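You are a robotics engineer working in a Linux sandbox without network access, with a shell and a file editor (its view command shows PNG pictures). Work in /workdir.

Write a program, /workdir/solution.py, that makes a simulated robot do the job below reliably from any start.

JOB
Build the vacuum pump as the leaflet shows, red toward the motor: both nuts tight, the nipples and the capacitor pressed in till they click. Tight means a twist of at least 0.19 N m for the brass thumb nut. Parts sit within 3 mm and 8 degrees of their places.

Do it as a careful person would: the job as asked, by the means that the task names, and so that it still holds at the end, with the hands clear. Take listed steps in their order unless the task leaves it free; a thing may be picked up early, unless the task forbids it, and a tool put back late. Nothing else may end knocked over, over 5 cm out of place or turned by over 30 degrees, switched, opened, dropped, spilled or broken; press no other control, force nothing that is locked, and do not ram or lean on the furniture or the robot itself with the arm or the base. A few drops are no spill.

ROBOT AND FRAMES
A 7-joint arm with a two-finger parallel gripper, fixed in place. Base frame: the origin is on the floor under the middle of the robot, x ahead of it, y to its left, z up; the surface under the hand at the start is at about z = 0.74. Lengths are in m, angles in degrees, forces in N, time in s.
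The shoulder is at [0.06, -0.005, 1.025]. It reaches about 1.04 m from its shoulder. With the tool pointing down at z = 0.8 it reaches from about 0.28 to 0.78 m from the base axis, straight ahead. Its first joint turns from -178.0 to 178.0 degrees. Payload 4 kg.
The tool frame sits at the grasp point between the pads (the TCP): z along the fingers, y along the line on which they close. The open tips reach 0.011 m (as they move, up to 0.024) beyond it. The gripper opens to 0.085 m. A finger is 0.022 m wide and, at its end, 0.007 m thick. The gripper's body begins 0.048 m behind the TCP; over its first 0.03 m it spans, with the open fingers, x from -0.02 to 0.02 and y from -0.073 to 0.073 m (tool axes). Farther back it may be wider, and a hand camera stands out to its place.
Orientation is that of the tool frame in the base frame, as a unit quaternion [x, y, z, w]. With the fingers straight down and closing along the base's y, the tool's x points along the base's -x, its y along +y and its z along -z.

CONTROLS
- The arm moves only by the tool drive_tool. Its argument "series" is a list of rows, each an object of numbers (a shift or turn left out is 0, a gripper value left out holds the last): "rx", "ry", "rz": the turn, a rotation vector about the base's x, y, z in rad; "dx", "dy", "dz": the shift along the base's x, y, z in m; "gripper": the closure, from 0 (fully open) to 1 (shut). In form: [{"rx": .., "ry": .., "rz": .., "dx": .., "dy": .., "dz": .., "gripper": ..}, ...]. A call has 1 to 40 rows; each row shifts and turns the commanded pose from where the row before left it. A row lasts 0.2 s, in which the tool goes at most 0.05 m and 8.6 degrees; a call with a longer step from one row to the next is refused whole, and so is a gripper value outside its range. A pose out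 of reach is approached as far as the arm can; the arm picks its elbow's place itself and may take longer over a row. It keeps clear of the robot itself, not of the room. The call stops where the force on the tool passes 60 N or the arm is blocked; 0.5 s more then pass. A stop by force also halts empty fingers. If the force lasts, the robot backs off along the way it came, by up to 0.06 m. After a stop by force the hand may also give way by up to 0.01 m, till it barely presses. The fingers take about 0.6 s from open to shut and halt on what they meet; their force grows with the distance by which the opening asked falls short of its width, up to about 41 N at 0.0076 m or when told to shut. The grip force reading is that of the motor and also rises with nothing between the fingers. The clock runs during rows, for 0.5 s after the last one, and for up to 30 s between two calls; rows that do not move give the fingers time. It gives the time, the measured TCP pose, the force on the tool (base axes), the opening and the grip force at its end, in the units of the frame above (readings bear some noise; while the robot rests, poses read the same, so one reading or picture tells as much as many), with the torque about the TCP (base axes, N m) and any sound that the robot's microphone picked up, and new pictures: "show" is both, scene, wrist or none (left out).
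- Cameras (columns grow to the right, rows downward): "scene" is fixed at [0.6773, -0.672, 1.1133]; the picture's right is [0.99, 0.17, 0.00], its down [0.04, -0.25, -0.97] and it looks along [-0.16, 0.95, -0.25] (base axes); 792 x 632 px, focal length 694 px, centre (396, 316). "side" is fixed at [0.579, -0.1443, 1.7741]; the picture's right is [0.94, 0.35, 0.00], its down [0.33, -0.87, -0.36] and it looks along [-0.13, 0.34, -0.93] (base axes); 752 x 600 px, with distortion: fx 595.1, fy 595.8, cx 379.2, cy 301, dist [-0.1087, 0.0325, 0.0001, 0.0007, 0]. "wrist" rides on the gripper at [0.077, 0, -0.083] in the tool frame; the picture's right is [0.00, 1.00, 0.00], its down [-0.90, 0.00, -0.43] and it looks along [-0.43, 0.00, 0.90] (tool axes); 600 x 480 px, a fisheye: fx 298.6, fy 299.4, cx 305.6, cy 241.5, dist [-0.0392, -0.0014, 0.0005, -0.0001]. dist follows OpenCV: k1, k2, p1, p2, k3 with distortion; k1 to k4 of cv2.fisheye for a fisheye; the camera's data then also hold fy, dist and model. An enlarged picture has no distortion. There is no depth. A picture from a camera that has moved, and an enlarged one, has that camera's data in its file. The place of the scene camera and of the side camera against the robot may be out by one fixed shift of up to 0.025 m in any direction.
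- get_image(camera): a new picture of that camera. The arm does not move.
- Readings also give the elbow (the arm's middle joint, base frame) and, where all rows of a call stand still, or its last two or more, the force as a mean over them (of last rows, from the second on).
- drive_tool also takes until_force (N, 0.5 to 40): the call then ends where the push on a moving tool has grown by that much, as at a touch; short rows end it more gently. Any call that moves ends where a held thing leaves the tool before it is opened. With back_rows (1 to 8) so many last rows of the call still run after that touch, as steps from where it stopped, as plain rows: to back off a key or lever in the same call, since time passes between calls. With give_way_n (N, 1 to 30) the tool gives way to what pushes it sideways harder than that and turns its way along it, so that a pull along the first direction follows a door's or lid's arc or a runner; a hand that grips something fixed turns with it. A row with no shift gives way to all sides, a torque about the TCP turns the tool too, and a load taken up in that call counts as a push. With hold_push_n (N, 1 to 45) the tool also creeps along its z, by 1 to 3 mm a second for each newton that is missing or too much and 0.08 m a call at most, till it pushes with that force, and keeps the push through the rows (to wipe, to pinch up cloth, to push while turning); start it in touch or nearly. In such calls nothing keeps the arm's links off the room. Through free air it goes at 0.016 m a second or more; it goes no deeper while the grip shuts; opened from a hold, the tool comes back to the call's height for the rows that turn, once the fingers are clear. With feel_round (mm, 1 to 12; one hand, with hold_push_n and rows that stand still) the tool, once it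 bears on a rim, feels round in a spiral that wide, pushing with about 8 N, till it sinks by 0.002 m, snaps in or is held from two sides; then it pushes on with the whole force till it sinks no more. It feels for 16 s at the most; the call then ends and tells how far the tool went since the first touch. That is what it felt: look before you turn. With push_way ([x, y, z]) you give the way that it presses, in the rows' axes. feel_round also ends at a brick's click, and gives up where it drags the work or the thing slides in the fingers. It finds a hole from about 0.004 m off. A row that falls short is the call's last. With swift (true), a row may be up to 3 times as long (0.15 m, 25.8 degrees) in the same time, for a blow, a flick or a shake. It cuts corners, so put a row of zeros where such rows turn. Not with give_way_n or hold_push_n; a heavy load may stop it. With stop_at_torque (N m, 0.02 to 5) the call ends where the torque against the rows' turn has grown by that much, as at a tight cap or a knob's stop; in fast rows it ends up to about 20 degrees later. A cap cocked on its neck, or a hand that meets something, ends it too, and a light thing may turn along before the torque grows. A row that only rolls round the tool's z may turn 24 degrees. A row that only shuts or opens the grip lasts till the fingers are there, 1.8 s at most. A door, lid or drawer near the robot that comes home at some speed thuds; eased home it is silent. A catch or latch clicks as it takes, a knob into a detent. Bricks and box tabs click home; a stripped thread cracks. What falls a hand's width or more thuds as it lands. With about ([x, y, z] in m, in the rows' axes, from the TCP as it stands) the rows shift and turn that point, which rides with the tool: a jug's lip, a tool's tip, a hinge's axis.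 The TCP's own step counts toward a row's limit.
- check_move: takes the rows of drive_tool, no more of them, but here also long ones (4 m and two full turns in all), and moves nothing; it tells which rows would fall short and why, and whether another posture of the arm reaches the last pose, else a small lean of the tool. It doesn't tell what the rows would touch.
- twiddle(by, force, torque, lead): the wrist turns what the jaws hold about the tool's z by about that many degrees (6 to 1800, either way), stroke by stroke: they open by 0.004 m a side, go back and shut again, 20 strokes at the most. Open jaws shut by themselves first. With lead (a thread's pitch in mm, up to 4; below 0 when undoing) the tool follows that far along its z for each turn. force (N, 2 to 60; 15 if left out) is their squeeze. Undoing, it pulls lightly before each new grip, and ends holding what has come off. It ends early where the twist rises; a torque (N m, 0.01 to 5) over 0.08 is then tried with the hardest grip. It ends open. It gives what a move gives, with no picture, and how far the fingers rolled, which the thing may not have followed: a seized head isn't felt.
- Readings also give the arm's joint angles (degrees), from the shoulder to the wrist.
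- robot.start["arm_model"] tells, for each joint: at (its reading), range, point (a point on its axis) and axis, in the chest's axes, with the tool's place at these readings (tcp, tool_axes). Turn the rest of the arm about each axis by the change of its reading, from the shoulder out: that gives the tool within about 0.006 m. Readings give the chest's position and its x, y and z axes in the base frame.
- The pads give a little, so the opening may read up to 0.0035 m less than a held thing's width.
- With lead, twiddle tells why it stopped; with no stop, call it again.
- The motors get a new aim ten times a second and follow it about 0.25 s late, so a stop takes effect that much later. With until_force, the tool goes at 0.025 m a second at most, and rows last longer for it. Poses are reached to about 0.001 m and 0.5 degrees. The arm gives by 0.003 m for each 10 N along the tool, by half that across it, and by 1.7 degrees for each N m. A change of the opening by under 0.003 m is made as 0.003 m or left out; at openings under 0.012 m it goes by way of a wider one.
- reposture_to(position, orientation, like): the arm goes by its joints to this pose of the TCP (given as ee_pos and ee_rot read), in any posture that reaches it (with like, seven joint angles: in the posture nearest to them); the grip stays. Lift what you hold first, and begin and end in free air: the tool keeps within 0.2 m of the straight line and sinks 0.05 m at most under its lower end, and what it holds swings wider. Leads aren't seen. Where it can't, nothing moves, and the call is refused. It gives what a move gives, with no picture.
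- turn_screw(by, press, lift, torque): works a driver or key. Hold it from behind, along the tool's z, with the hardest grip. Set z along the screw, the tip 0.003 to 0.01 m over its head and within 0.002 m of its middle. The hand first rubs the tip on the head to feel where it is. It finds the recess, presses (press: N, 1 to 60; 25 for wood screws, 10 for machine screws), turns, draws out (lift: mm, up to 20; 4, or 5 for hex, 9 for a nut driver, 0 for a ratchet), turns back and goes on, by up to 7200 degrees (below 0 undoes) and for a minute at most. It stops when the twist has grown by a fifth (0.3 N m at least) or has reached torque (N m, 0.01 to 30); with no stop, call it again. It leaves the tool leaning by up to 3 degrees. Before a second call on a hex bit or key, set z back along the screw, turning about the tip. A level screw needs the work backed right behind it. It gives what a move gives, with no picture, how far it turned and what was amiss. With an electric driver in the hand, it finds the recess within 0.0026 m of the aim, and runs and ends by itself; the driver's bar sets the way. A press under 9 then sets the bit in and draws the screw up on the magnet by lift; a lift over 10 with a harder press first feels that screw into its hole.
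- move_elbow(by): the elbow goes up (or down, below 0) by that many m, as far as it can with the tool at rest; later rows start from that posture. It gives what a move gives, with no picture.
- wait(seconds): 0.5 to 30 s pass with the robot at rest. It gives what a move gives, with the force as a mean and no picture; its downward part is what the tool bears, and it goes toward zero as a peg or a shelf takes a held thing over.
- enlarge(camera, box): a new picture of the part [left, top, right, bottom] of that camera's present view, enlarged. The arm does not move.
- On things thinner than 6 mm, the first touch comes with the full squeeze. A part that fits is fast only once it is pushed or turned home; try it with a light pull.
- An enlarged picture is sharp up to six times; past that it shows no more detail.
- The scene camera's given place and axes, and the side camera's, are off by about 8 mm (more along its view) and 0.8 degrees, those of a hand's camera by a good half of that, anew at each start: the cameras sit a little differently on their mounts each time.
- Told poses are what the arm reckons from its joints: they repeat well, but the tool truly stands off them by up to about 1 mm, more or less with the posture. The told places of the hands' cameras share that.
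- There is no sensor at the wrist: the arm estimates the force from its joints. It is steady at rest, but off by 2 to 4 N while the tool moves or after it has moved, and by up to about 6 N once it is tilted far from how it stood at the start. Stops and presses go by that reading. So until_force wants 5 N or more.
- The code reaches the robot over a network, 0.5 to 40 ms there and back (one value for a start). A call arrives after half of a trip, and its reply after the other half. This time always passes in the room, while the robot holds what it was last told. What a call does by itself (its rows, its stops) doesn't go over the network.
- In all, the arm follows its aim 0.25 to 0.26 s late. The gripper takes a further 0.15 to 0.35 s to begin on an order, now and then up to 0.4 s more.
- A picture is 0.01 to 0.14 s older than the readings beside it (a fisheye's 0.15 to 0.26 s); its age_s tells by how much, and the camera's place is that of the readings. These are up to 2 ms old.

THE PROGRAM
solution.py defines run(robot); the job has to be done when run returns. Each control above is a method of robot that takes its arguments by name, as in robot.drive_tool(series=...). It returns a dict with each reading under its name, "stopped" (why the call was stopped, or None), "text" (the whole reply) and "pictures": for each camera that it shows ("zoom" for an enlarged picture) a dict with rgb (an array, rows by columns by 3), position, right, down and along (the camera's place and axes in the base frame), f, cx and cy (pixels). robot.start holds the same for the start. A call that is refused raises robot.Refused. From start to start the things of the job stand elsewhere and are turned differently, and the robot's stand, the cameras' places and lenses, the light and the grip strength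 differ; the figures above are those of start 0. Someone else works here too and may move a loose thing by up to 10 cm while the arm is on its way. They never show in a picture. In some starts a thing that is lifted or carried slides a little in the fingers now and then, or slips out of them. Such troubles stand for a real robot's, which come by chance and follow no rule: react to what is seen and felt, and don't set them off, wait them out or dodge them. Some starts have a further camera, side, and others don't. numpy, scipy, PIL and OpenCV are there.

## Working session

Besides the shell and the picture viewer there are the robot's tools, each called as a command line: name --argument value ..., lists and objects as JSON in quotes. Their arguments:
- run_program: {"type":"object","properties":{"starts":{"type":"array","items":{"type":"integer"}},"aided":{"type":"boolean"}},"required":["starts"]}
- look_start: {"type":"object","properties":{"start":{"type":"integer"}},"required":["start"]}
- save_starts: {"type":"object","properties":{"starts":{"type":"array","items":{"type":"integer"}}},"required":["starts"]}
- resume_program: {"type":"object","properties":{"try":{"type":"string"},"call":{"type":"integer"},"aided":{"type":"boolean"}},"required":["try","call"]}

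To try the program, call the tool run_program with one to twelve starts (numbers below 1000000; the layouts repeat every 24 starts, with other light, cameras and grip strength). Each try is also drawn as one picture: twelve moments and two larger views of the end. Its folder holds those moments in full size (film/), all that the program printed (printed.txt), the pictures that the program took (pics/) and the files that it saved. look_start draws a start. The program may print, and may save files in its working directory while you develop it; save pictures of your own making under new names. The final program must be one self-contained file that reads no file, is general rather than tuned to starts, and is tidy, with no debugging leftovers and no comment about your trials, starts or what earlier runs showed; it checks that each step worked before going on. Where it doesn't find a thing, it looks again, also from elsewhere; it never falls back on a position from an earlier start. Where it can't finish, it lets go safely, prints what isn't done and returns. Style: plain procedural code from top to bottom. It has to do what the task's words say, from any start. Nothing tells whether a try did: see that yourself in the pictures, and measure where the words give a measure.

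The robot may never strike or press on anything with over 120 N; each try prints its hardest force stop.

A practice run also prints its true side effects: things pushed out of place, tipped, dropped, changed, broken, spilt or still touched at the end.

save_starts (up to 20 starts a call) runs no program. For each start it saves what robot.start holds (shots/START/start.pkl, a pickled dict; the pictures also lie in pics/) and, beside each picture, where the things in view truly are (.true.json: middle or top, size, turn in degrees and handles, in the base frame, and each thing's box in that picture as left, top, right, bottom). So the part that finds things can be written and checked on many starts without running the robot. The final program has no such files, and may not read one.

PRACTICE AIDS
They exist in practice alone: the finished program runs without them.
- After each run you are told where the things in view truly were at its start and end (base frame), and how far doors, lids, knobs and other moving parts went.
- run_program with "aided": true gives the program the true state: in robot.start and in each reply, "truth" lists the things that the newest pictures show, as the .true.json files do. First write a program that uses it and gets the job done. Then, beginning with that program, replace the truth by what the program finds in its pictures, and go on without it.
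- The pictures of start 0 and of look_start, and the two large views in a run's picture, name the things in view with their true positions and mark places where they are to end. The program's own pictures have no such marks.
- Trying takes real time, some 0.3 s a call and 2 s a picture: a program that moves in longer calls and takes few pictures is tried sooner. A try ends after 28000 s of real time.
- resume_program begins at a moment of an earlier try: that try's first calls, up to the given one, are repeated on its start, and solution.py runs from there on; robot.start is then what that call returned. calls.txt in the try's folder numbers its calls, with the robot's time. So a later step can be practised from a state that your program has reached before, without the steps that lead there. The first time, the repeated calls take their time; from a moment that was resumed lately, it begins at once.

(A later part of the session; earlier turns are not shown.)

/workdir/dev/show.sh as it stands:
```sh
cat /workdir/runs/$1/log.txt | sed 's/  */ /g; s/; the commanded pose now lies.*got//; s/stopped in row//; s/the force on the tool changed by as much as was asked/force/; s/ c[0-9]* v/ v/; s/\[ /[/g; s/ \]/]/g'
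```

```bash
cd /workdir && cat src/i_build.py dev/log.py dev/mk.sh dev/ev.sh
```

```text
# ---------------------------------------------------------------- putting parts in

# For each model: the part that takes it, and three heights over its place: where its foot enters that part,
# below which it may be let go, and down to which the fingers lower it.
FITS = {"piston": ("body", 18, 14.5, 7), "diaphragm": ("body", 62, 3, 0), "chamber plate": ("body", 59, 3, 0),
        "valve plate": ("body", 47, 3, 0), "valve": ("valve plate", 6.5, 3, 0), "gasket": ("body", 37, 6, 3),
        "head": ("body", 35, 3, 0), "collar": ("body", 22, 3, 0), "nut": ("body", 13, 8.5, 5.5),
        "nipple": ("head", 8, 4, 0), "capacitor": ("body", 12.5, 8, 5)}
CLICKING = ("nipple", "capacitor")


def built(job, without=None):
    """The pump as far as it is built, as (model, pose) pairs."""
    return [job["fixed"][0]] + [(part["model"], part["pose"]) for part in job["built"] if part is not without]


def upright_hand(job, name, place):
    """The hand's turn over a place, in the pump's frame: it closes across the row of studs, or beside the motor."""
    hands = [hand_down(yaw) for yaw in ((90, 270) if name == "capacitor" else (0, 180))]
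    outward = heading(apply(job["pump"], place) - job["shoulder"])
    return min(hands, key=lambda hand: abs(wrap(heading((job["pump"] @ hand)[:3, 0]) - outward)))


def tips_over(job, name, place, height, gap):
    """The tool pose that has the fingertips this high over a place."""
    return job["pump"] @ shift(*place) @ shift(z=height + tip_reach(gap)) @ upright_hand(job, name, place)


def seat_of(job, part, place):
    """The tool's pose, as seen from a place, in which the held part sits in that place."""
    yaw = heading((upright_hand(job, part["name"], place) @ part["in_hand"])[:3, 0])
    if not part["model"]["round"]:
        yaw = 0 if part["name"] == "head" else 180 * round(yaw / 180)
    return turn("z", yaw) @ inverse(part["in_hand"])


def sight_place(job, part, place):
    """Measures the held part and its place in the same pictures. Gives the pose of the place."""
    host = FITS[PARTS[part["name"]][0]][0]
    views = [look_at_held(job, built(job)), look(job, apply(job["pump"], (-25, 8, 60)), 105)]
    if part["score"] < 0.4 or next_rest(part["model"], part["in_hand"], 9) is not None:
        raise Setback("it has turned in the fingers")
    held = [(part["model"], job["tool"] @ part["in_hand"])]
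    pump = fit(views, MODELS["body"], job["pump"], (1, 1, 0.3, 0.05, 0.05, 0.1), (2, 1.2, 0.8, 0.5), built(job)[1:] + held)
    log("   pump", edge_support(views, MODELS["body"], pump, built(job)[1:] + held), six(inverse(job["pump"] @ shift(*place)) @ pump @ shift(*place)))  # dev
    note("pump", "body", views, pump, built(job)[1:] + held)  # dev
    if host == "body":
        return pump @ shift(*place)
    host = next(other for other in job["built"] if other["name"] == host)
    pose = fit(views, host["model"], pump @ inverse(job["pump"]) @ host["pose"], (1, 1, 0.05, 0.01, 0.01, 1),
               (1.5, 1, 0.6, 0.4), built(job, host) + held)
    log("   host", edge_support(views, host["model"], pose, built(job, host) + held), six(inverse(pump) @ pose))  # dev
    note("host", host["name"], views, pose, built(job, host) + held)  # dev
    return pose @ shift(*np.subtract(place, dict(STEPS)[host["name"]]))


def settle(job, tool):
    """Comes down onto a pose, again if the arm ends beside it. Gives the shift to add to further aims."""
    trim = np.eye(4)
    move(job, tool, step=4)
    for _ in range(3):
        miss = (tool[:3, 3] - job["tool"][:3, 3]) * (1, 1, 0)
        log("   settle", six(inverse(tool) @ job["tool"]))  # dev
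        if np.linalg.norm(miss) < 0.45:
            break
        trim = pose_of(0.8 * miss) @ trim
        move(job, raised(trim @ tool, 4), trim @ tool, step=4)
    return trim


def lower_in(job, part, place):
    """Lowers the held part into its place. Where it catches, it is lifted and aimed anew."""
    _, entry, held, rest = FITS[PARTS[part["name"]][0]]
    for aside in [(0, 0), (0, 0), (0.8, 0), (-0.8, 0), (0, 0.8), (0, -0.8)]:
        travel(job, raised(job["pump"] @ shift(*place) @ seat_of(job, part, place), entry + 10))
        goal = sight_place(job, part, place) @ shift(*aside)
        seat = goal @ seat_of(job, part, place)
        seat = settle(job, raised(seat, entry + 2)) @ seat
        for force in (7, 8):
            short = feel_to(job, raised(seat, rest - 0.5), force)
            log("   down", six(inverse(goal) @ job["tool"] @ part["in_hand"])[:3], job["force"])  # dev
            if rest - 0.5 + short < held:
                return
        move(job, raised(seat, entry + 10), step=8)
    raise Setback("it does not go in")


def press(job, pushes):
    """Pushes along the fingers with each of these forces, until a click is heard; then eases off."""
    for push in pushes:
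        if not job["clicked"]:
            call(job, "drive_tool", series=[{}] * 5, hold_push_n=min(push, 45))
            if push > 45:
                call(job, "drive_tool", series=[{"dz": -0.0001 * (push - 45)}] * 3)
            log("   press", push, job["tool"][2, 3] - job["pump"][2, 3], job["force"], job["clicked"])  # dev
    call(job, "drive_tool", series=[{}] * 3, hold_push_n=6)
    job["aim"] = job["tool"]


def put_in(job, part, place):
    """Puts the held part into its place and lets go of it."""
    lower_in(job, part, place)
    if PARTS[part["name"]][0] in CLICKING:
        press(job, [24])
    let_go(job)
    rise(job, 30)


def inspect(job, name, place):
    """The part that stands in a place, with its height over that place; None if none shows there."""
    model, others, goal = model_of(name), built(job), job["pump"] @ shift(*place)
    entry = FITS[PARTS[name][0]][1]
    travel(job, tips_over(job, name, place, max(model["height"], entry) + 25, job["gap"]))
    view, axes = look(job, apply(goal, model["middle"]), model["radius"] + 18), job["tool"][:3, :3]
    found = []
    for z, aside in product(np.arange(-2, entry, 2), (0, -1, 1)):
        if z < 15 or best_of(found, 1)[0][0] < 0.7:
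            pose = pose_of(aside * axes[:, 1] + z * UP) @ goal
            pose = fit([view], model, pose, (0.15, 0.7, 2, 1, 0.5, 1), (1.5, 1, 0.6, 0.4), others, axes)
            found.append((edge_support([view], model, pose, others), pose))
    support, pose = best_of(found, 1)[0]
    part = dict(make_part(name, pose, support, [view]), height=pose[2, 3] - goal[2, 3])
    log("   inspect", support, part["score"], six(inverse(goal) @ pose))  # dev
    note("seated", name, [view], pose, others)  # dev
    return part if part["score"] > 0.5 else None


def press_on(job, part, place):
    """Pushes a part down with the fingertips. A nipple is pushed by its shoulder and kept straight by its barb."""
    name, model = part["name"], part["model"]
    nipple = model is MODELS["nipple"]
    level, gap = (20, 8) if nipple else (model["height"], 0 if name == "piston" else 7) if model["round"] else (0, 40)
    open_to(job, 24 if nipple else gap)
    settle(job, tips_over(job, name, place, part["height"] + model["height"] + 5, gap))
    if nipple:
        feel_to(job, raised(job["aim"], -15), 8)
        open_to(job, 0)
    feel_to(job, raised(job["aim"], tips_over(job, name, place, level - 6, gap)[2, 3] - job["tool"][2, 3]), 10)
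    log("   pressed", job["tool"][2, 3] - tips_over(job, name, place, level, gap)[2, 3], job["force"], job["gap"])  # dev
    if PARTS[name][0] in CLICKING or name == "piston":
        press(job, [20] if name == "piston" else [34, 45, 53])
    if nipple:
        open_to(job, 24)
    rise(job, 30)
    open_to(job, 40)


def tighten(job, part, place):
    """Runs a nut down its stud until the wrist feels a twist that is well over the one asked for."""
    open_to(job, 36)
    tool = tips_over(job, "nut", place, part["height"] + 6, 24.5)
    tight, rolled = False, 0
    if feel_to(job, settle(job, raised(tool, 14)) @ tool, 9, 5) < 3.5:
        for _ in range(6):
            free = 360 * (part["height"] + 1.5) - rolled
            reply = call(job, "twiddle", by=float(np.clip(free, 300, 1800)), lead=1.0, torque=0.4 if free > -300 else 0.33)
            tight, rolled = "torque" in str(reply["stopped"]), rolled + reply["fingers rolled"]
            log("   twiddle", rolled, reply["stopped"], job["tool"][2, 3] - tool[2, 3], job["force"])  # dev
            if reply["stopped"]:
                break
            if SKIP_NUTS: tight = True; break  # dev
        job["aim"] = job["tool"]
    rise(job, 30)
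    if not tight:
        raise Setback("it does not get tight")


def make_fast(job, part, place):
    """Brings a part that stands in its place all the way home, and checks it."""
    name = part["name"]
    unclicked = PARTS[name][0] in CLICKING and not job["clicked"]
    if name == "nut":
        if SKIP_NUTS: job["built"].append(part); return  # dev
        tighten(job, part, place)
        part = inspect(job, name, place)
    elif unclicked or name == "piston" or part["height"] > 2.5:
        press_on(job, part, place)
        part = inspect(job, name, place)
    if part is None:
        raise Setback("it has left its place")
    if not job["clicked"] and (unclicked or part["height"] > 3):
        job["loose"] += [] if name == "nut" else [part]
        raise Setback("it does not go home")
    part["pose"] = shift(*part["pose"][:2, 3], job["pump"][2, 3] + place[2]) @ turn("z", heading(part["pose"][:3, 0]))
    job["built"].append(part)


def recover(job, name, place):
    """After a setback: empties the hand and looks for what it has lost. Gives the part if it stands in its place."""
    if job["held"] is not None:
        put_down(job)
    if name not in missing(job):
        return None
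    below = job["tool"][:3, 3]
    move(job, raised(job["aim"], 30), until_force=15)
    open_to(job, 60)
    part = inspect(job, name, place) if np.linalg.norm((below - apply(job["pump"], place))[:2]) < 30 else None
    if part is None:
        look_round(job, below)
        if name in missing(job) and np.linalg.norm((below - job["pump"][:3, 3])[:2]) < 150:
            look_on_pump(job, name)
    return part


def build_step(job, name, place):
    """One step of the leaflet, tried again after each setback."""
    job["clicked"] = False
    for attempt in range(8):
        try:
            part = recover(job, name, place) if attempt else None
            if part is None:
                put_in(job, fetch(job, name), place)
                part = inspect(job, name, place)
            if part is None:
                raise Setback("it does not show in its place")
            make_fast(job, part, place)
            return
        except Setback as setback:
            log(" SETBACK", name, setback)  # dev
            dump(job, "setback%d_%d" % (len(job["built"]), attempt))  # dev
            print(f"{name}: {setback}")
    raise Setback(f"the {name} could not be fitted")


def stand_clear(job):
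    """Sets down what the hand still holds and takes the hand up, away from the pump."""
    for _ in range(3):
        try:
            if job["held"] is not None:
                put_down(job)
            travel(job, ready_pose(job))
            return
        except Setback as setback:
            print(f"Clearing the hand: {setback}")


def run(robot):
    job = start_job(robot)
    try:
        find_bench(job)
        log(six(job["pump"]), six(job["mount"]), six(inverse(job["pump"]) @ job["fixed"][2][1]))  # dev
        for name, place in STEPS:
            dump(job, "job%d" % len(job["built"])); log("STEP", len(job["built"]), name)  # dev
            build_step(job, name, place)
    except Setback as setback:
        print(f"Stopped: {setback}.")
    stand_clear(job)
    left = [name for name, _ in STEPS[len(job["built"]):]]
    print("Not done: " + ", ".join(left) if left else "The pump is built.")


# ======== dev logging
import pickle,time,os,sys,traceback
np.set_printoptions(suppress=True,linewidth=250,legacy='1.25')
_mv=make_view; _N=[0]; _T0=time.time(); _C0=time.process_time(); _CL=[0]; _J=[0]; SKIP_NUTS=False; LIMIT=1400
def six(T): return np.round(np.r_[T[:3,3],np.degrees(Rotation.from_matrix(T[:3,:3]).as_rotvec())],2)
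_print=print
def log(*a):
    with open('log.txt','a') as f: _print('[%.0f c%.0f v%d]'%(_CL[0],time.process_time()-_C0,_N[0]),*[np.round(x,2) if isinstance(x,(float,np.floating,np.ndarray)) else x for x in a],file=f)
def print(*a): log('PRINT',*a)
def make_view(picture,tool,gap,mount):
    v=_mv(picture,tool,gap,mount)
    _N[0]+=1; v['id']=_N[0]
    os.makedirs('v',exist_ok=True)
    p={k:x for k,x in picture.items() if k!='rgb'}; p['png']=cv2.imencode('.png',np.asarray(picture['rgb']),[cv2.IMWRITE_PNG_COMPRESSION,1])[1]
    p['joints']=_J[0]
    pickle.dump((p,tool,gap,mount),open('v/%03d.pkl'%_N[0],'wb'))
    return v
_kr=keep_readings
def keep_readings(job,reply):
    if SKIP_NUTS and reply['clock']>LIMIT: raise RuntimeError('too long')
    _kr(job,reply); _CL[0]=reply['clock']; _J[0]=job['joints']
    if (reply.get('stopped') and 'as much as was asked' not in reply['stopped']) or reply.get('heard'): log('  STOP',reply.get('stopped'),'|',reply.get('heard'),job['force'])
    with open('replies.txt','a') as f: _print(reply.get('text'),'\n',file=f)
def dump(job,name):
    for p in job['loose']+job['built']+[job['held'] or {}]: p.pop('views',0)
    pickle.dump({k:v for k,v in job.items() if k not in('robot','lens')},open(name+'.pkl','wb'))
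_NOTES=[]
def note(tag,name,views,pose,others=()):
    key=lambda m:[k for k in MODELS if MODELS[k] is m][0]
    _NOTES.append((tag,name,[v['id'] for v in views],pose.copy(),[(key(m),p) for m,p in others])); pickle.dump(_NOTES,open('notes.pkl','wb'))
_run=run
def run(robot):
    try: _run(robot)
    except Exception: log('CRASH',traceback.format_exc())
    log('END real %.0f'%(time.time()-_T0))

STRESS=0; _call=call; _DROPPED=set(); _RNG=[None]
def call(job,control,**a):
    h=job['held']
    if STRESS and control=='drive_tool' and h is not None and len(a)==1 and len(a['series'])>6 and len(job['built']) not in _DROPPED:
        _RNG[0]=_RNG[0] or np.random.default_rng(int(abs(job['mount'][0,3])*1e6)+int(STRESS*1000))
        if _RNG[0].random()<STRESS:
            _DROPPED.add(len(job['built'])); rows=a['series']; k=int(_RNG[0].integers(0,len(rows)-1))
            _call(job,control,series=rows[:k]+[dict(rows[k],gripper=1-(h['width']+6)/85)]+rows[k+1:k+3])
            r=dict(_call(job,control,series=[{'gripper':min(1,1-(h['width']-9)/85)}])); r['stopped']='dropped'
            log(' STOP DROP',h['name'],k,len(rows),np.round(apply(inverse(job['pump']),job['tool'][:3,3]))); return r
    return _call(job,control,**a)
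cd /workdir; cat src/*.py dev/log.py > solution.py; [ "$1" = skip ] && echo 'SKIP_NUTS=True' >> solution.py; python3 -c "import solution"; python3 -m pyflakes solution.py 2>/dev/null | head
for d in /workdir/runs/$1; do echo "== $(basename $d)"; sh /workdir/dev/show.sh $(basename $d) | grep -E "SETBACK|STOP|UNWIND|OFF|ROUND|SURVEY|MAKE|ONPUMP|CRASH|END|PRINT (Stop|Not|The|Clear)|Error|line [0-9]${2:+|$2}" | grep -v 'None | snap' | sed 's/\(SURVEY [^]]*]\).*/\1/' | cut -c1-${W:-170}; done
```

```bash
cd /workdir && sh dev/mk.sh && tail -3 solution.py && df -h /workdir | tail -1 && du -sh runs && ls runs | tail -8
```

```text
            r=dict(_call(job,control,series=[{'gripper':min(1,1-(h['width']-9)/85)}])); r['stopped']='dropped'
            log(' STOP DROP',h['name'],k,len(rows),np.round(apply(inverse(job['pump']),job['tool'][:3,3]))); return r
    return _call(job,control,**a)
/dev/vda        252G  6.0G   76G   8% /
4.5G	runs
021_start8
021_start9
022_start0
022_start25
022_start26
022_start30
022_start4
022_start7
```

run_program --starts '[48,49,50,51,52,53]'

```text
start 48: the program ran to its end; ended at 1853 s after 1174 calls; force stops 0; side effects: none; picture: runs/023_start48/film.png
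truly, at the start (base frame, m): piston middle [0.405, 0.227, 0.759], turned -62.0 degrees; diaphragm middle [0.409, 0.583, 0.759], turned -138.0 degrees; chamber plate middle [0.289, 0.462, 0.756], turned -45.0 degrees; valve plate middle [0.216, 0.416, 0.755], turned 116.0 degrees; red valve middle [0.432, 0.192, 0.757], turned 124.0 degrees; blue valve middle [0.479, 0.215, 0.757], turned 78.0 degrees; pump gasket middle [0.455, 0.444, 0.759], turned -45.0 degrees; pump head middle [0.692, 0.111, 0.76], turned 9.0 degrees; steel collar middle [0.898, 0.065, 0.754], turned -12.0 degrees; steel collar middle [0.641, -0.004, 0.754], turned -72.0 degrees; brass thumb nut middle [0.719, 0.285, 0.757], turned -157.0 degrees; brass thumb nut middle [0.791, 0.015, 0.757], turned 111.0 degrees; red hose nipple middle [0.581, -0.003, 0.758], turned 46.0 degrees; blue hose nipple middle [0.706, 0.013, 0.758], turned -42.0 degrees; motor capacitor middle [0.743, -0.039, 0.762], turned 70.0 degrees
truly, at the end (base frame, m): piston middle [0.566, 0.247, 0.797], turned -135.0 degrees; diaphragm middle [0.566, 0.247, 0.813], turned 135.0 degrees; chamber plate middle [0.567, 0.247, 0.815], turned 135.0 degrees; valve plate middle [0.566, 0.247, 0.826], turned -44.0 degrees; red valve middle [0.556, 0.256, 0.832], turned 55.0 degrees; blue valve middle [0.574, 0.238, 0.832], turned 8.0 degrees; pump gasket middle [0.566, 0.247, 0.832], turned 135.0 degrees; pump head middle [0.566, 0.248, 0.844], turned -45.0 degrees; steel collar middle [0.593, 0.22, 0.851], turned 3.0 degrees; steel collar middle [0.538, 0.274, 0.851], turned -112.0 degrees; brass thumb nut middle [0.538, 0.275, 0.862], turned 94.0 degrees; brass thumb nut middle [0.594, 0.22, 0.862], turned 22.0 degrees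; red hose nipple middle [0.557, 0.256, 0.863], turned -169.0 degrees; blue hose nipple middle [0.575, 0.239, 0.863], turned -88.0 degrees; motor capacitor middle [0.474, 0.207, 0.772], turned 105.0 degrees; pump body middle [0.552, 0.282, 0.809], turned -45.0 degrees

start 49: the program ran to its end; ended at 1282 s after 659 calls; force stops 0; side effects: none; picture: runs/023_start49/film.png
truly, at the start (base frame, m): piston middle [0.331, 0.208, 0.759], turned 121.0 degrees; diaphragm middle [0.324, 0.434, 0.763], turned 139.0 degrees; chamber plate middle [0.095, 0.516, 0.756], turned -82.0 degrees; valve plate middle [0.421, 0.153, 0.755], turned 41.0 degrees; red valve middle [0.404, 0.235, 0.757], turned -122.0 degrees; blue valve middle [0.314, 0.324, 0.757], turned -88.0 degrees; pump gasket middle [0.349, 0.48, 0.759], turned -45.0 degrees; pump head middle [0.629, 0.207, 0.76], turned -45.0 degrees; steel collar middle [0.641, -0.08, 0.744], turned -82.0 degrees; steel collar middle [0.61, 0.144, 0.754], turned 0.0 degrees; brass thumb nut middle [0.437, 0.074, 0.757], turned 71.0 degrees; brass thumb nut middle [0.545, 0.104, 0.757], turned 75.0 degrees; red hose nipple middle [0.716, 0.101, 0.758], turned -123.0 degrees; blue hose nipple middle [0.487, -0.002, 0.758], turned -50.0 degrees; motor capacitor middle [0.763, 0.131, 0.763], turned -160.0 degrees; pump body middle [0.445, 0.313, 0.809], turned -45.0 degrees
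truly, at the end (base frame, m): piston middle [0.459, 0.278, 0.797], turned 13.0 degrees; diaphragm middle [0.46, 0.278, 0.813], turned -45.0 degrees; chamber plate middle [0.46, 0.278, 0.815], turned 135.0 degrees; valve plate middle [0.46, 0.278, 0.826], turned -45.0 degrees; red valve middle [0.451, 0.286, 0.832], turned 151.0 degrees; blue valve middle [0.469, 0.269, 0.832], turned 173.0 degrees; pump gasket middle [0.459, 0.277, 0.832], turned 135.0 degrees; pump head middle [0.46, 0.277, 0.844], turned -45.0 degrees; steel collar middle [0.486, 0.25, 0.851], turned -93.0 degrees; steel collar middle [0.432, 0.305, 0.851], turned -69.0 degrees; brass thumb nut middle [0.487, 0.25, 0.862], turned -63.0 degrees; brass thumb nut middle [0.432, 0.306, 0.862], turned -26.0 degrees; red hose nipple middle [0.451, 0.286, 0.863], turned -153.0 degrees; blue hose nipple middle [0.468, 0.268, 0.863], turned -149.0 degrees; motor capacitor middle [0.437, 0.374, 0.785], turned -27.0 degrees; pump body middle [0.445, 0.313, 0.809], turned -45.0 degrees

start 50: the program ran to its end; ended at 1358 s after 724 calls; force stops 0; side effects: none; picture: runs/023_start50/film.png
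truly, at the start (base frame, m): piston middle [0.423, 0.414, 0.759], turned 131.0 degrees; diaphragm middle [0.221, 0.491, 0.757], turned 178.0 degrees; chamber plate middle [0.449, 0.662, 0.753], turned -112.0 degrees; valve plate middle [0.26, 0.363, 0.755], turned -50.0 degrees; red valve middle [0.421, 0.31, 0.757], turned -123.0 degrees; blue valve middle [0.499, 0.26, 0.757], turned 80.0 degrees; pump gasket middle [0.455, 0.515, 0.759], turned -45.0 degrees; pump head middle [0.757, 0.178, 0.76], turned 140.0 degrees; steel collar middle [0.85, 0.106, 0.754], turned 53.0 degrees; steel collar middle [0.728, 0.083, 0.754], turned -174.0 degrees; brass thumb nut middle [0.567, 0.037, 0.749], turned 75.0 degrees; brass thumb nut middle [0.875, 0.167, 0.757], turned -85.0 degrees; red hose nipple middle [0.687, 0.17, 0.758], turned 61.0 degrees; blue hose nipple middle [0.661, 0.08, 0.758], turned 57.0 degrees; motor capacitor middle [0.787, 0.069, 0.763], turned 133.0 degrees; pump body middle [0.551, 0.349, 0.809], turned -45.0 degrees
truly, at the end (base frame, m): piston middle [0.565, 0.313, 0.797], turned 41.0 degrees; diaphragm middle [0.565, 0.313, 0.813], turned 135.0 degrees; chamber plate middle [0.566, 0.314, 0.815], turned 135.0 degrees; valve plate middle [0.566, 0.313, 0.826], turned 135.0 degrees; red valve middle [0.557, 0.322, 0.832], turned 146.0 degrees; pump gasket middle [0.565, 0.313, 0.832], turned 135.0 degrees; pump head middle [0.565, 0.314, 0.844], turned -45.0 degrees; steel collar middle [0.593, 0.285, 0.851], turned 7.0 degrees; steel collar middle [0.537, 0.341, 0.851], turned 140.0 degrees; brass thumb nut middle [0.538, 0.341, 0.862], turned -57.0 degrees; brass thumb nut middle [0.593, 0.286, 0.862], turned -157.0 degrees; red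 hose nipple middle [0.556, 0.323, 0.863], turned -161.0 degrees; blue hose nipple middle [0.574, 0.305, 0.863], turned -159.0 degrees; motor capacitor middle [0.543, 0.41, 0.785], turned -21.0 degrees; pump body middle [0.551, 0.349, 0.809], turned -45.0 degrees; vacuum pump board middle [0.526, 0.324, 0.749], turned -45.0 degrees

start 51: the program ran to its end; ended at 1304 s after 666 calls; force stops 0; side effects: none; picture: runs/023_start51/film.png
truly, at the start (base frame, m): piston middle [0.378, 0.299, 0.759], turned 56.0 degrees; diaphragm middle [0.386, 0.494, 0.763], turned -159.0 degrees; chamber plate middle [0.32, 0.6, 0.756], turned 79.0 degrees; valve plate middle [0.272, 0.427, 0.755], turned 126.0 degrees; red valve middle [0.416, 0.14, 0.757], turned 179.0 degrees; blue valve middle [0.397, 0.215, 0.757], turned 40.0 degrees; pump gasket middle [0.42, 0.409, 0.759], turned -45.0 degrees; pump head middle [0.583, 0.01, 0.76], turned 10.0 degrees; steel collar middle [0.45, 0.001, 0.744], turned -143.0 degrees; steel collar middle [0.59, -0.091, 0.754], turned 4.0 degrees; brass thumb nut middle [0.511, 0.09, 0.757], turned -3.0 degrees; brass thumb nut middle [0.651, -0.129, 0.757], turned -62.0 degrees; red hose nipple middle [0.664, -0.072, 0.758], turned 133.0 degrees; blue hose nipple middle [0.715, -0.058, 0.758], turned 122.0 degrees; motor capacitor middle [0.835, 0.058, 0.763], turned -179.0 degrees; pump body middle [0.515, 0.243, 0.809], turned -45.0 degrees
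truly, at the end (base frame, m): piston middle [0.53, 0.207, 0.797], turned -34.0 degrees; diaphragm middle [0.529, 0.207, 0.813], turned 135.0 degrees; chamber plate middle [0.53, 0.207, 0.815], turned -45.0 degrees; valve plate middle [0.53, 0.207, 0.826], turned -45.0 degrees; red valve middle [0.52, 0.216, 0.832], turned 119.0 degrees; blue valve middle [0.539, 0.198, 0.832], turned -41.0 degrees; pump gasket middle [0.53, 0.207, 0.832], turned 134.0 degrees; pump head middle [0.53, 0.207, 0.844], turned -45.0 degrees; steel collar middle [0.502, 0.234, 0.851], turned 142.0 degrees; steel collar middle [0.557, 0.179, 0.851], turned -21.0 degrees; brass thumb nut middle [0.502, 0.235, 0.862], turned -114.0 degrees; brass thumb nut middle [0.557, 0.18, 0.862], turned -144.0 degrees; red hose nipple middle [0.521, 0.216, 0.863], turned -97.0 degrees; blue hose nipple middle [0.538, 0.198, 0.863], turned 170.0 degrees; motor capacitor middle [0.507, 0.303, 0.784], turned -103.0 degrees; pump body middle [0.516, 0.243, 0.809], turned -45.0 degrees
truly, parts that move: door lever turns from 0 (shut) to 40 (open) degrees: -0 at the start, -0 to -0 on the way, -0 at the end

start 52: the program ran to its end; ended at 901 s after 631 calls; force stops 0; side effects: none; picture: runs/023_start52/film.png
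truly, at the start (base frame, m): piston middle [0.467, 0.23, 0.759], turned 139.0 degrees; diaphragm middle [0.221, 0.546, 0.757], turned 132.0 degrees; chamber plate middle [0.296, 0.395, 0.756], turned -41.0 degrees; valve plate middle [0.167, 0.461, 0.755], turned 140.0 degrees; red valve middle [0.359, 0.252, 0.757], turned 123.0 degrees; blue valve middle [0.395, 0.353, 0.757], turned 20.0 degrees; pump gasket middle [0.42, 0.479, 0.759], turned -45.0 degrees; pump head middle [0.715, 0.183, 0.76], turned 138.0 degrees; steel collar middle [0.484, 0.102, 0.754], turned -3.0 degrees; steel collar middle [0.668, -0.008, 0.754], turned 140.0 degrees; brass thumb nut middle [0.641, 0.362, 0.757], turned -178.0 degrees; brass thumb nut middle [0.6, 0.023, 0.757], turned -175.0 degrees; red hose nipple middle [0.752, 0.081, 0.758], turned -40.0 degrees; blue hose nipple middle [0.636, -0.041, 0.758], turned 121.0 degrees; motor capacitor middle [0.627, 0.077, 0.762], turned 62.0 degrees; pump body middle [0.515, 0.313, 0.809], turned -45.0 degrees
truly, at the end (base frame, m): piston middle [0.53, 0.278, 0.797], turned 64.0 degrees; diaphragm middle [0.529, 0.278, 0.813], turned -45.0 degrees; chamber plate middle [0.53, 0.278, 0.815], turned 135.0 degrees; valve plate middle [0.53, 0.278, 0.826], turned -45.0 degrees; red valve middle [0.522, 0.287, 0.832], turned 94.0 degrees; blue valve middle [0.539, 0.269, 0.832], turned -25.0 degrees; pump gasket middle [0.53, 0.278, 0.832], turned 135.0 degrees; pump head middle [0.715, 0.183, 0.76], turned 138.0 degrees; steel collar middle [0.484, 0.102, 0.754], turned -3.0 degrees; steel collar middle [0.668, -0.008, 0.754], turned 140.0 degrees; brass thumb nut middle [0.641, 0.362, 0.757], turned -178.0 degrees; brass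 thumb nut middle [0.6, 0.023, 0.757], turned -175.0 degrees; red hose nipple middle [0.753, 0.082, 0.758], turned 49.0 degrees; blue hose nipple middle [0.637, -0.041, 0.758], turned 34.0 degrees; motor capacitor middle [0.626, 0.078, 0.763], turned 144.0 degrees

start 53: the program ran to its end; ended at 1288 s after 689 calls; force stops 0; side effects: none; picture: runs/023_start53/film.png
truly, at the start (base frame, m): piston middle [0.516, 0.18, 0.759], turned 125.0 degrees; diaphragm middle [0.442, 0.506, 0.767], turned 121.0 degrees; chamber plate middle [0.247, 0.513, 0.756], turned -101.0 degrees; valve plate middle [0.27, 0.365, 0.755], turned 41.0 degrees; red valve middle [0.413, 0.339, 0.757], turned -69.0 degrees; blue valve middle [0.488, 0.221, 0.757], turned -30.0 degrees; pump gasket middle [0.491, 0.48, 0.759], turned -45.0 degrees; pump head middle [0.77, 0.207, 0.76], turned -45.0 degrees; steel collar middle [0.889, 0.221, 0.744], turned -96.0 degrees; steel collar middle [0.75, 0.122, 0.754], turned -31.0 degrees; brass thumb nut middle [0.38, 0.29, 0.757], turned -112.0 degrees; brass thumb nut middle [0.723, 0.08, 0.757], turned 60.0 degrees; red hose nipple middle [0.723, -0.064, 0.758], turned 99.0 degrees; blue hose nipple middle [0.849, 0.061, 0.758], turned 75.0 degrees; motor capacitor middle [0.878, 0.141, 0.763], turned 138.0 degrees; pump body middle [0.586, 0.313, 0.809], turned -45.0 degrees
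truly, at the end (base frame, m): piston middle [0.601, 0.278, 0.797], turned 63.0 degrees; diaphragm middle [0.601, 0.277, 0.813], turned -45.0 degrees; chamber plate middle [0.601, 0.278, 0.815], turned 135.0 degrees; valve plate middle [0.601, 0.277, 0.826], turned -45.0 degrees; red valve middle [0.593, 0.286, 0.832], turned -159.0 degrees; blue valve middle [0.61, 0.268, 0.832], turned -105.0 degrees; pump gasket middle [0.601, 0.278, 0.832], turned 134.0 degrees; pump head middle [0.601, 0.278, 0.844], turned -45.0 degrees; steel collar middle [0.628, 0.25, 0.851], turned -138.0 degrees; steel collar middle [0.573, 0.305, 0.851], turned -92.0 degrees; brass thumb nut middle [0.628, 0.25, 0.862], turned 115.0 degrees; brass thumb nut middle [0.573, 0.305, 0.862], turned -31.0 degrees; red hose nipple middle [0.592, 0.287, 0.863], turned -114.0 degrees; blue hose nipple middle [0.61, 0.269, 0.863], turned -113.0 degrees; motor capacitor middle [0.578, 0.374, 0.784], turned -39.0 degrees; pump body middle [0.587, 0.313, 0.809], turned -45.0 degrees
```

```bash
cd /workdir; sh dev/ev.sh '023*' | cut -c1-150 | awk 'NR<=200' | uniq | head -150
```

```text
== 023_start48
[83 v24] SURVEY []
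[722 v95] STOP the twist at the wrist rose to the torque asked for | None [0.6 -1.2 -0.7]
[951 v102] STOP the twist at the wrist rose to the torque asked for | None [-0.4 -2.1 -0.3]
[1229 v137] SETBACK capacitor it has left its place
[1243 v140] ROUND []
[1278 v145] STOP None | pop [-0.9 -1.7 8.9]
[1322 v155] SETBACK capacitor it does not go in
[1407 v171] SETBACK capacitor it does not go in
[1488 v184] SETBACK capacitor it does not show in its place
[1504 v187] ROUND []
[1582 v202] SETBACK capacitor it does not go in
[1668 v218] SETBACK capacitor it does not go in
[1755 v234] SETBACK capacitor it does not go in
[1839 v250] SETBACK capacitor it does not go in
[1839 v250] PRINT Stopped: the capacitor could not be fitted.
[1852 v251] PRINT Not done: capacitor
[1852 v251] END real 6376
== 023_start49
[81 v24] SURVEY []
[115 v27] SETBACK piston it is no longer where it was
[131 v31] ROUND []
[728 v98] STOP the twist at the wrist rose to the torque asked for | None [-1.2 1.2 -0.2]
[968 v105] STOP the twist at the wrist rose to the torque asked for | None [0.1 -0.1 -0.6]
[1282 v145] PRINT The pump is built.
[1282 v145] END real 3397
== 023_start50
[77 v24] SURVEY []
[208 v40] SETBACK chamber plate it is no longer where it was
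[750 v98] STOP the twist at the wrist rose to the torque asked for | None [-0.7 0. 0.5]
[1018 v109] STOP the twist at the wrist rose to the torque asked for | None [-1.3 -0.2 0.5]
[1358 v156] PRINT The pump is built.
[1358 v156] END real 3511
== 023_start51
[81 v24] SURVEY []
[332 v61] ROUND ['blue nipple']
[724 v97] STOP the twist at the wrist rose to the torque asked for | None [-0.4 0.1 -0.4]
[955 v104] STOP the twist at the wrist rose to the torque asked for | None [1.8 0.4 -1.3]
[1051 v127] SURVEY []
[1304 v156] PRINT The pump is built.
[1304 v156] END real 3293
== 023_start52
[79 v24] SURVEY []
[288 v54] SETBACK red valve it is no longer where it was
[301 v58] ROUND []
[316 v61] STOP  3: the held thing left the tool; the commanded pose is now the measured one | None [-0.5 0.1 1.5]
[316 v61] SETBACK red valve it slipped out of the fingers
[327 v63] ROUND []
[359 v69] ROUND []
[534 v96] STOP  5: the held thing left the tool; the commanded pose is now the measured one | None [-1.7 0.4 2.2]
[537 v98] SETBACK gasket it has turned in the fingers
[564 v103] ROUND ['gasket']
[584 v115] SURVEY ['gasket']
[584 v115] SETBACK gasket it is nowhere to be seen
[615 v117] ROUND ['gasket']
[634 v129] SURVEY ['gasket']
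[634 v129] SETBACK gasket it is nowhere to be seen
[661 v131] ROUND ['gasket']
[682 v143] SURVEY ['gasket']
[682 v143] SETBACK gasket it is nowhere to be seen
[711 v145] ROUND ['gasket']
[732 v157] SURVEY ['gasket']
[732 v157] SETBACK gasket it is nowhere to be seen
[765 v159] ROUND ['gasket']
[784 v171] SURVEY ['gasket']
[784 v171] SETBACK gasket it is nowhere to be seen
[809 v173] ROUND ['gasket']
[831 v185] SURVEY ['gasket']
[831 v185] SETBACK gasket it is nowhere to be seen
[858 v187] ROUND ['gasket']
[877 v199] SURVEY ['gasket']
[877 v199] SETBACK gasket it is nowhere to be seen
[877 v199] PRINT Stopped: the gasket could not be fitted.
[901 v199] PRINT Not done: gasket, head, collar, collar, nut, nut, red nipple, blue nipple, capacitor
[901 v199] END real 1006
== 023_start53
[80 v24] SURVEY []
[710 v97] STOP the twist at the wrist rose to the torque asked for | None [-0.8 0. -1.9]
[725 v101] SETBACK nut it is no longer where it was
[738 v105] ROUND []
[959 v111] STOP the twist at the wrist rose to the torque asked for | None [-1.7 -0.5 -0.3]
[1288 v152] PRINT The pump is built.
[1288 v152] END real 3332
```

```bash
cd /workdir && sh dev/show.sh 023_start48 | awk -F'[[ ]' '$2>=1150 && $2<=1325' | cut -c1-170; echo; sh dev/show.sh 023_start52 | awk -F'[[ ]' '$2>=500 && $2<=616' | cut -c1-170
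```

```text
[1151 v127] hover 0.86 [0.14 0.04 0.06]
[1153 v127] at grip [0.08 0.1 0.04 0.12 0.15 -0.03] [0.3 -1. 0.2]
[1154 v127] gap 25.0 25
[1162 v128] held 0.7 [-0.88 0.34 -0.01 0. 0.04 -0.04]
[1162 v128] held 0.85 [-0.23 0.36 -0.5 0.12 0.7 -0.27]
[1162 v128] held 0.85 [-0.24 0.36 -0.48 0.12 0.75 -0.26]
[1165 v128] put down [119.95 -30.1 0.29 0.17 -0.26 165.3] [1.5 -2.4 0.]
[1176 v130] close capacitor 0.96 0
[1176 v130] take capacitor [120. -30. 22.] tilt 0 slant 0 (25, 37)
[1180 v131] hover 0.92 [-0.12 -0.08 0.04]
[1183 v131] at grip [-0.27 0.18 -0.39 0.21 -0.17 -0.16] [-1.4 -2.3 -0.5]
[1184 v131] gap 25.0 25
[1191 v132] held 1.01 [-0.13 -0.09 -0.01 -0.01 -0.13 0.2]
[1191 v132] held 0.95 [0. -0.08 -0.27 -0. -0.3 0.]
[1191 v133] pump 0.59 [0.34 0.61 0.04 0.01 0.01 -0.1]
[1193 v133] settle [-0.02 0.46 1.17 0.22 -0.16 -0.13]
[1194 v133] settle [-0.44 0.32 1.18 0.22 -0.16 -0.13]
[1195 v133] settle [0.76 -0.18 0.58 0.22 -0.16 -0.13]
[1198 v133] down [-0.74 0.63 9.03] [0.2 -1.4 1.7]
[1199 v133] down [-0.41 0.92 8.23] [-0.3 -1.2 7.1]
[1202 v134] held 0.93 [-0.13 -0.28 -0.01 0.05 0.22 -0.34]
[1202 v134] held 0.94 [0.34 -0.25 -0.72 0.1 0.18 -0.]
[1202 v135] pump 0.61 [0.26 1.08 0.11 0.02 0.01 -0.15]
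[1204 v135] settle [-0.44 -0.01 0.83 -0.15 -0.05 -0.18]
[1205 v135] down [-0.39 1.14 9.17] [-0.8 -0.6 5.8]
[1206 v135] down [-0.39 1.14 9.17] [-0.8 -0.5 5.8]
[1207 v135] press 24 64.88 [-6.6 -3.9 23.2] False
[1213 v136] inspect 0.77 0.77 [0.02 -0.02 4.1 -1.64 0.05 0.]
[1217 v136] settle [-0.05 0.65 1.07 0.24 -0.27 -0.03]
[1218 v136] settle [0.52 -0.34 0.27 0.24 -0.27 -0.03]
[1219 v136] settle [0.02 0.3 0.17 0.24 -0.27 -0.03]
[1220 v136] pressed 5.34 [-1.4 -1.6 1.7] 7.0
[1222 v136] press 34 84.78 [-4.4 -3.4 25.] False
[1224 v136] STOP None | snap [-12.3 -10.6 44.9]
[1224 v136] press 45 81.38 [-12.3 -10.6 44.9] True
[1229 v137] inspect 0.37 0.37 [0.02 -0.05 -2.46 -0.18 -0.33 -0.]
[1229 v137] SETBACK capacitor it has left its place
[1229 v137] PRINT capacitor: it has left its place
[1235 v138] inspect 0.35 0.35 [0.23 0.08 -2.52 0.1 -0.94 0.01]
[1243 v140] ROUND []
[1261 v142] close capacitor 0.87 0
[1261 v142] take capacitor [-83. 53. 34.] tilt 0 slant 0 (25, 37)
[1265 v143] hover 0.85 [0.1 -0.01 0.04]
[1267 v143] at grip [-0.44 -0.41 -0.54 -0.16 0.02 0.07] [1.3 -1.2 0.2]
[1269 v143] gap 25.0 25
[1272 v144] held 0.42 [-0.29 0.01 -0. 0.03 -0.03 -0.02]
[1272 v144] held 0.39 [-1.18 -0.19 0.66 -0.89 1.77 0.04]
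[1272 v144] held 0.78 [1.22 -0.41 -0.36 0.35 8.4 -0.09]
[1272 v145] pump 0.2 [-1.35 0.12 0.02 -0. 0. 0.]
[1275 v145] settle [1.52 -1.87 -0.63 0.25 0.59 -0.07]
[1276 v145] settle [0.93 -1.79 -0.24 0.56 0.46 0.12]
[1278 v145] STOP None | pop [-0.9 -1.7 8.9]
[1278 v145] settle [-2.1 3.37 1.87 0.08 0.13 0.26]
[1280 v145] down [0.42 0.09 12.78] [0.6 -2.1 1.3]
[1281 v145] down [0.28 0.09 12.68] [-1. -1.5 0.4]
[1284 v146] held 0.95 [0.01 -0.02 0. 0. 0.28 0.68]
[1284 v146] held 0.95 [-0.07 -0.02 0.39 -0.11 0.85 0.04]
[1284 v147] pump 0.21 [-0.01 0.91 0.37 0.01 -0. 0.02]
[1286 v147] settle [0.11 0.17 1.1 0.1 0.04 0.21]
[1287 v147] down [0.33 0.33 11.79] [0.1 -2.6 0.2]
[1288 v147] down [0.12 0.26 11.69] [-0.4 -3. 0.8]
[1292 v148] held 0.95 [-0.43 0.34 -0.01 -0.01 -0.12 0.55]
[1292 v148] held 0.94 [-0.13 0.36 -0.58 -0.1 -0.44 0.03]
[1292 v149] pump 0.22 [-1.48 0.93 0.42 0.01 0.02 -0.04]
[1293 v149] settle [-0.24 0.35 0.02 -0.03 -0.07 0.17]
[1294 v149] down [0.38 0.12 11.62] [-1.6 -1.1 0.]
[1296 v149] down [0.31 0.33 11.52] [-1.5 -0.3 0.4]
[1299 v150] held 1.01 [0.12 -0.13 0. -0.02 -0.25 0.47]
[1299 v150] held 0.95 [0.07 -0.13 -0.02 -0.09 -0.51 0.03]
[1299 v151] pump 0.21 [0.74 0.51 0.18 0. -0. 0.01]
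[1300 v151] settle [-0.19 -0.01 0.71 0.06 0.24 0.23]
[1302 v151] down [0.39 0.19 12.12] [0.2 -0.8 -0.1]
[1303 v151] down [0.25 0.47 12.02] [0.5 -0.9 -0.1]
[1306 v152] held 0.88 [0.07 -0.04 0.01 -0.01 -0.15 0.16]
[1306 v152] held 0.94 [-0.44 -0.05 0.36 -0.05 -0.8 0.01]
[1306 v153] pump 0.21 [0.21 0.98 0.25 0.01 -0. 0.02]
[1308 v153] settle [-0.26 -0.13 0.62 -0.2 -0.04 0.31]
[1309 v153] down [0.22 0.05 12.13] [0. -0.9 0.]
[1310 v153] down [0.15 0.26 12.03] [0.2 -0.6 0.3]
[1314 v154] held 0.9 [-0.12 0.37 -0.01 0. 0.02 -0.06]
[1314 v154] held 0.95 [0.31 0.39 -0.78 0.02 -0.29 -0.01]
[1314 v155] pump 0.22 [0.96 0.85 0.11 0. -0.01 -0.03]
[1315 v155] settle [-0.07 0.73 -0.78 0.27 0.11 0.29]
[1316 v155] settle [-0.11 -0.61 -1.49 0.3 -0. 0.14]
[1317 v155] settle [-0.72 0.52 -0.79 0.31 0. 0.29]
[1320 v155] down [-0.85 0.25 12.29] [-1. -1.9 0.1]
[1321 v155] down [-0.71 0.53 12.29] [-0.5 -2.3 0.3]
[1322 v155] SETBACK capacitor it does not go in
[1322 v155] PRINT capacitor: it does not go in

[503 v91] inspect 0.92 0.92 [0.09 0.92 -0.33 0.38 1.24 0.04]
[503 v91] STEP 6 gasket
[510 v93] close gasket 0.98 0
[510 v93] take gasket [-220. 65. 10.] tilt 0 slant 0 (54, 66)
[516 v94] hover 0.96 [0.39 -0.22 0.07]
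[519 v94] at grip [0.37 -0.01 0.01 -0.09 -0.32 -0.05] [-3.1 1.4 0.3]
[520 v94] gap 54.0 54
[528 v95] held 0.67 [-0.47 -0.2 -0.01 -0.01 -0.16 0.06]
[528 v95] held 0.82 [-0.11 -0.22 -0.87 1.12 -0.31 0.01]
[528 v95] held 0.83 [-0.11 -0.21 -0.83 1.23 -0.17 0.]
[528 v96] pump 0.5 [-0.11 0.2 0.42 0.01 -0.01 -0.07]
[530 v96] settle [-0.33 0.25 -0.13 0.14 0.01 -0.05]
[532 v96] down [-0.47 -0.28 20.74] [-1. 0.1 -0.6]
[534 v96] STOP  5: the held thing left the tool; the commanded pose is now the measured one | None [-1.7 0.4 2.2]
[534 v96] down [-0.47 -1.28 8.54] [-1.7 0.4 2.2]
[537 v97] held 0.14 [-0.11 -0.11 -0. -0. -0.01 -0.56]
[537 v97] held 0.11 [-0.05 -0.18 -0. -0.77 -1.52 -0.29]
[537 v97] held 0.14 [2.47 -0.32 0.45 0.84 9.59 -2.28]
[537 v98] SETBACK gasket it has turned in the fingers
[537 v98] PRINT gasket: it has turned in the fingers
[543 v99] held 0.09 [-0.02 -0. 0. -0. 0. -0.1]
[543 v99] held 0.04 [0.38 -0.09 -0.73 -0.03 1.09 -1.2]
[543 v99] held 0.05 [0.41 0.02 -0.71 0.45 -10.88 1.58]
[546 v99] put down [-0.62 -111. 3.66 -0.21 0.3 -14.99] [-2.3 1.7 2.1]
[556 v101] close gasket 0.0 15
[564 v103] ROUND ['gasket']
[584 v115] SURVEY ['gasket'] [0.97, 0.74, 0.92, 0.97, 0.99, 0.81, 0.52, 0.6]
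[584 v115] SETBACK gasket it is nowhere to be seen
[584 v115] PRINT gasket: it is nowhere to be seen
[615 v117] ROUND ['gasket']
```

```bash
cd /workdir && cat dev/pick.py dev/notes.py | head -60
```

```text
exec(open('/workdir/dev/lib.py').read())
# usage: pick.py size cols run:id ... ; noted fits if any, else raw
size,cols=int(sys.argv[1]),int(sys.argv[2]); ims=[]
for a in sys.argv[3:]:
    r,ii=a.split(':'); d='/workdir/runs/'+r; N=pickle.load(open(d+'/notes.pkl','rb'))
    for i in ii.split(','):
        raw=i.endswith('r'); i=int(i.strip('r')); v=load(d,i); n=[n for n in N if i in n[2]]; g=min(2.5,max(1,110/np.median(v['rgb'])))
        if n and not raw:
            tag,name,ids,pose,o=n[0]; m=MODELS[PARTS[name][0] if name in PARTS else name]
            im=crop(v,m,pose,size,[(MODELS[k],p) for k,p in o],margin=1.2 if m['radius']>30 else 1.8,gain=g)
        else: im=cv2.resize(overlay(v,[],gain=g),(size,size),interpolation=cv2.INTER_AREA)
        cv2.putText(im,'%s %d'%(r[9:],i),(3,14),0,.5,(0,255,255)); ims.append(im)
sheet(ims,'/tmp/w/a.png',cols,size)
exec(open('/workdir/dev/lib.py').read())
# usage: notes.py run regex [size cols] ; draws noted fits
import re
d=glob.glob('/workdir/runs/'+sys.argv[1])[0]; size=int(sys.argv[3]) if len(sys.argv)>3 else 400; cols=int(sys.argv[4]) if len(sys.argv)>4 else 4
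ims=[]
for tag,name,ids,pose,others in pickle.load(open(d+'/notes.pkl','rb')):
    for i in ids:
        if re.search(sys.argv[2],'%s %s v%d.'%(tag,name,i)):
            v=load(d,i); m=MODELS[PARTS[name][0] if name in PARTS else name]; o=[(MODELS[k],p) for k,p in others]
            im=overlay(v,[(m,pose)],1,o) if tag in('pump','host') else crop(v,m,pose,size,o,margin=1.1 if m['radius']>30 else 1.5)
            cv2.putText(im,'%s %s %d'%(tag,name,i),(3,14),0,.5,(0,255,255)); ims.append(im)
sheet(ims[:30],'/tmp/w/a.png',cols,size)
```

```bash
cd /workdir && python3 dev/notes.py 023_start48 'v(133|136|137|138|146|147)\.' 520 3
```

```text
(no output)
```

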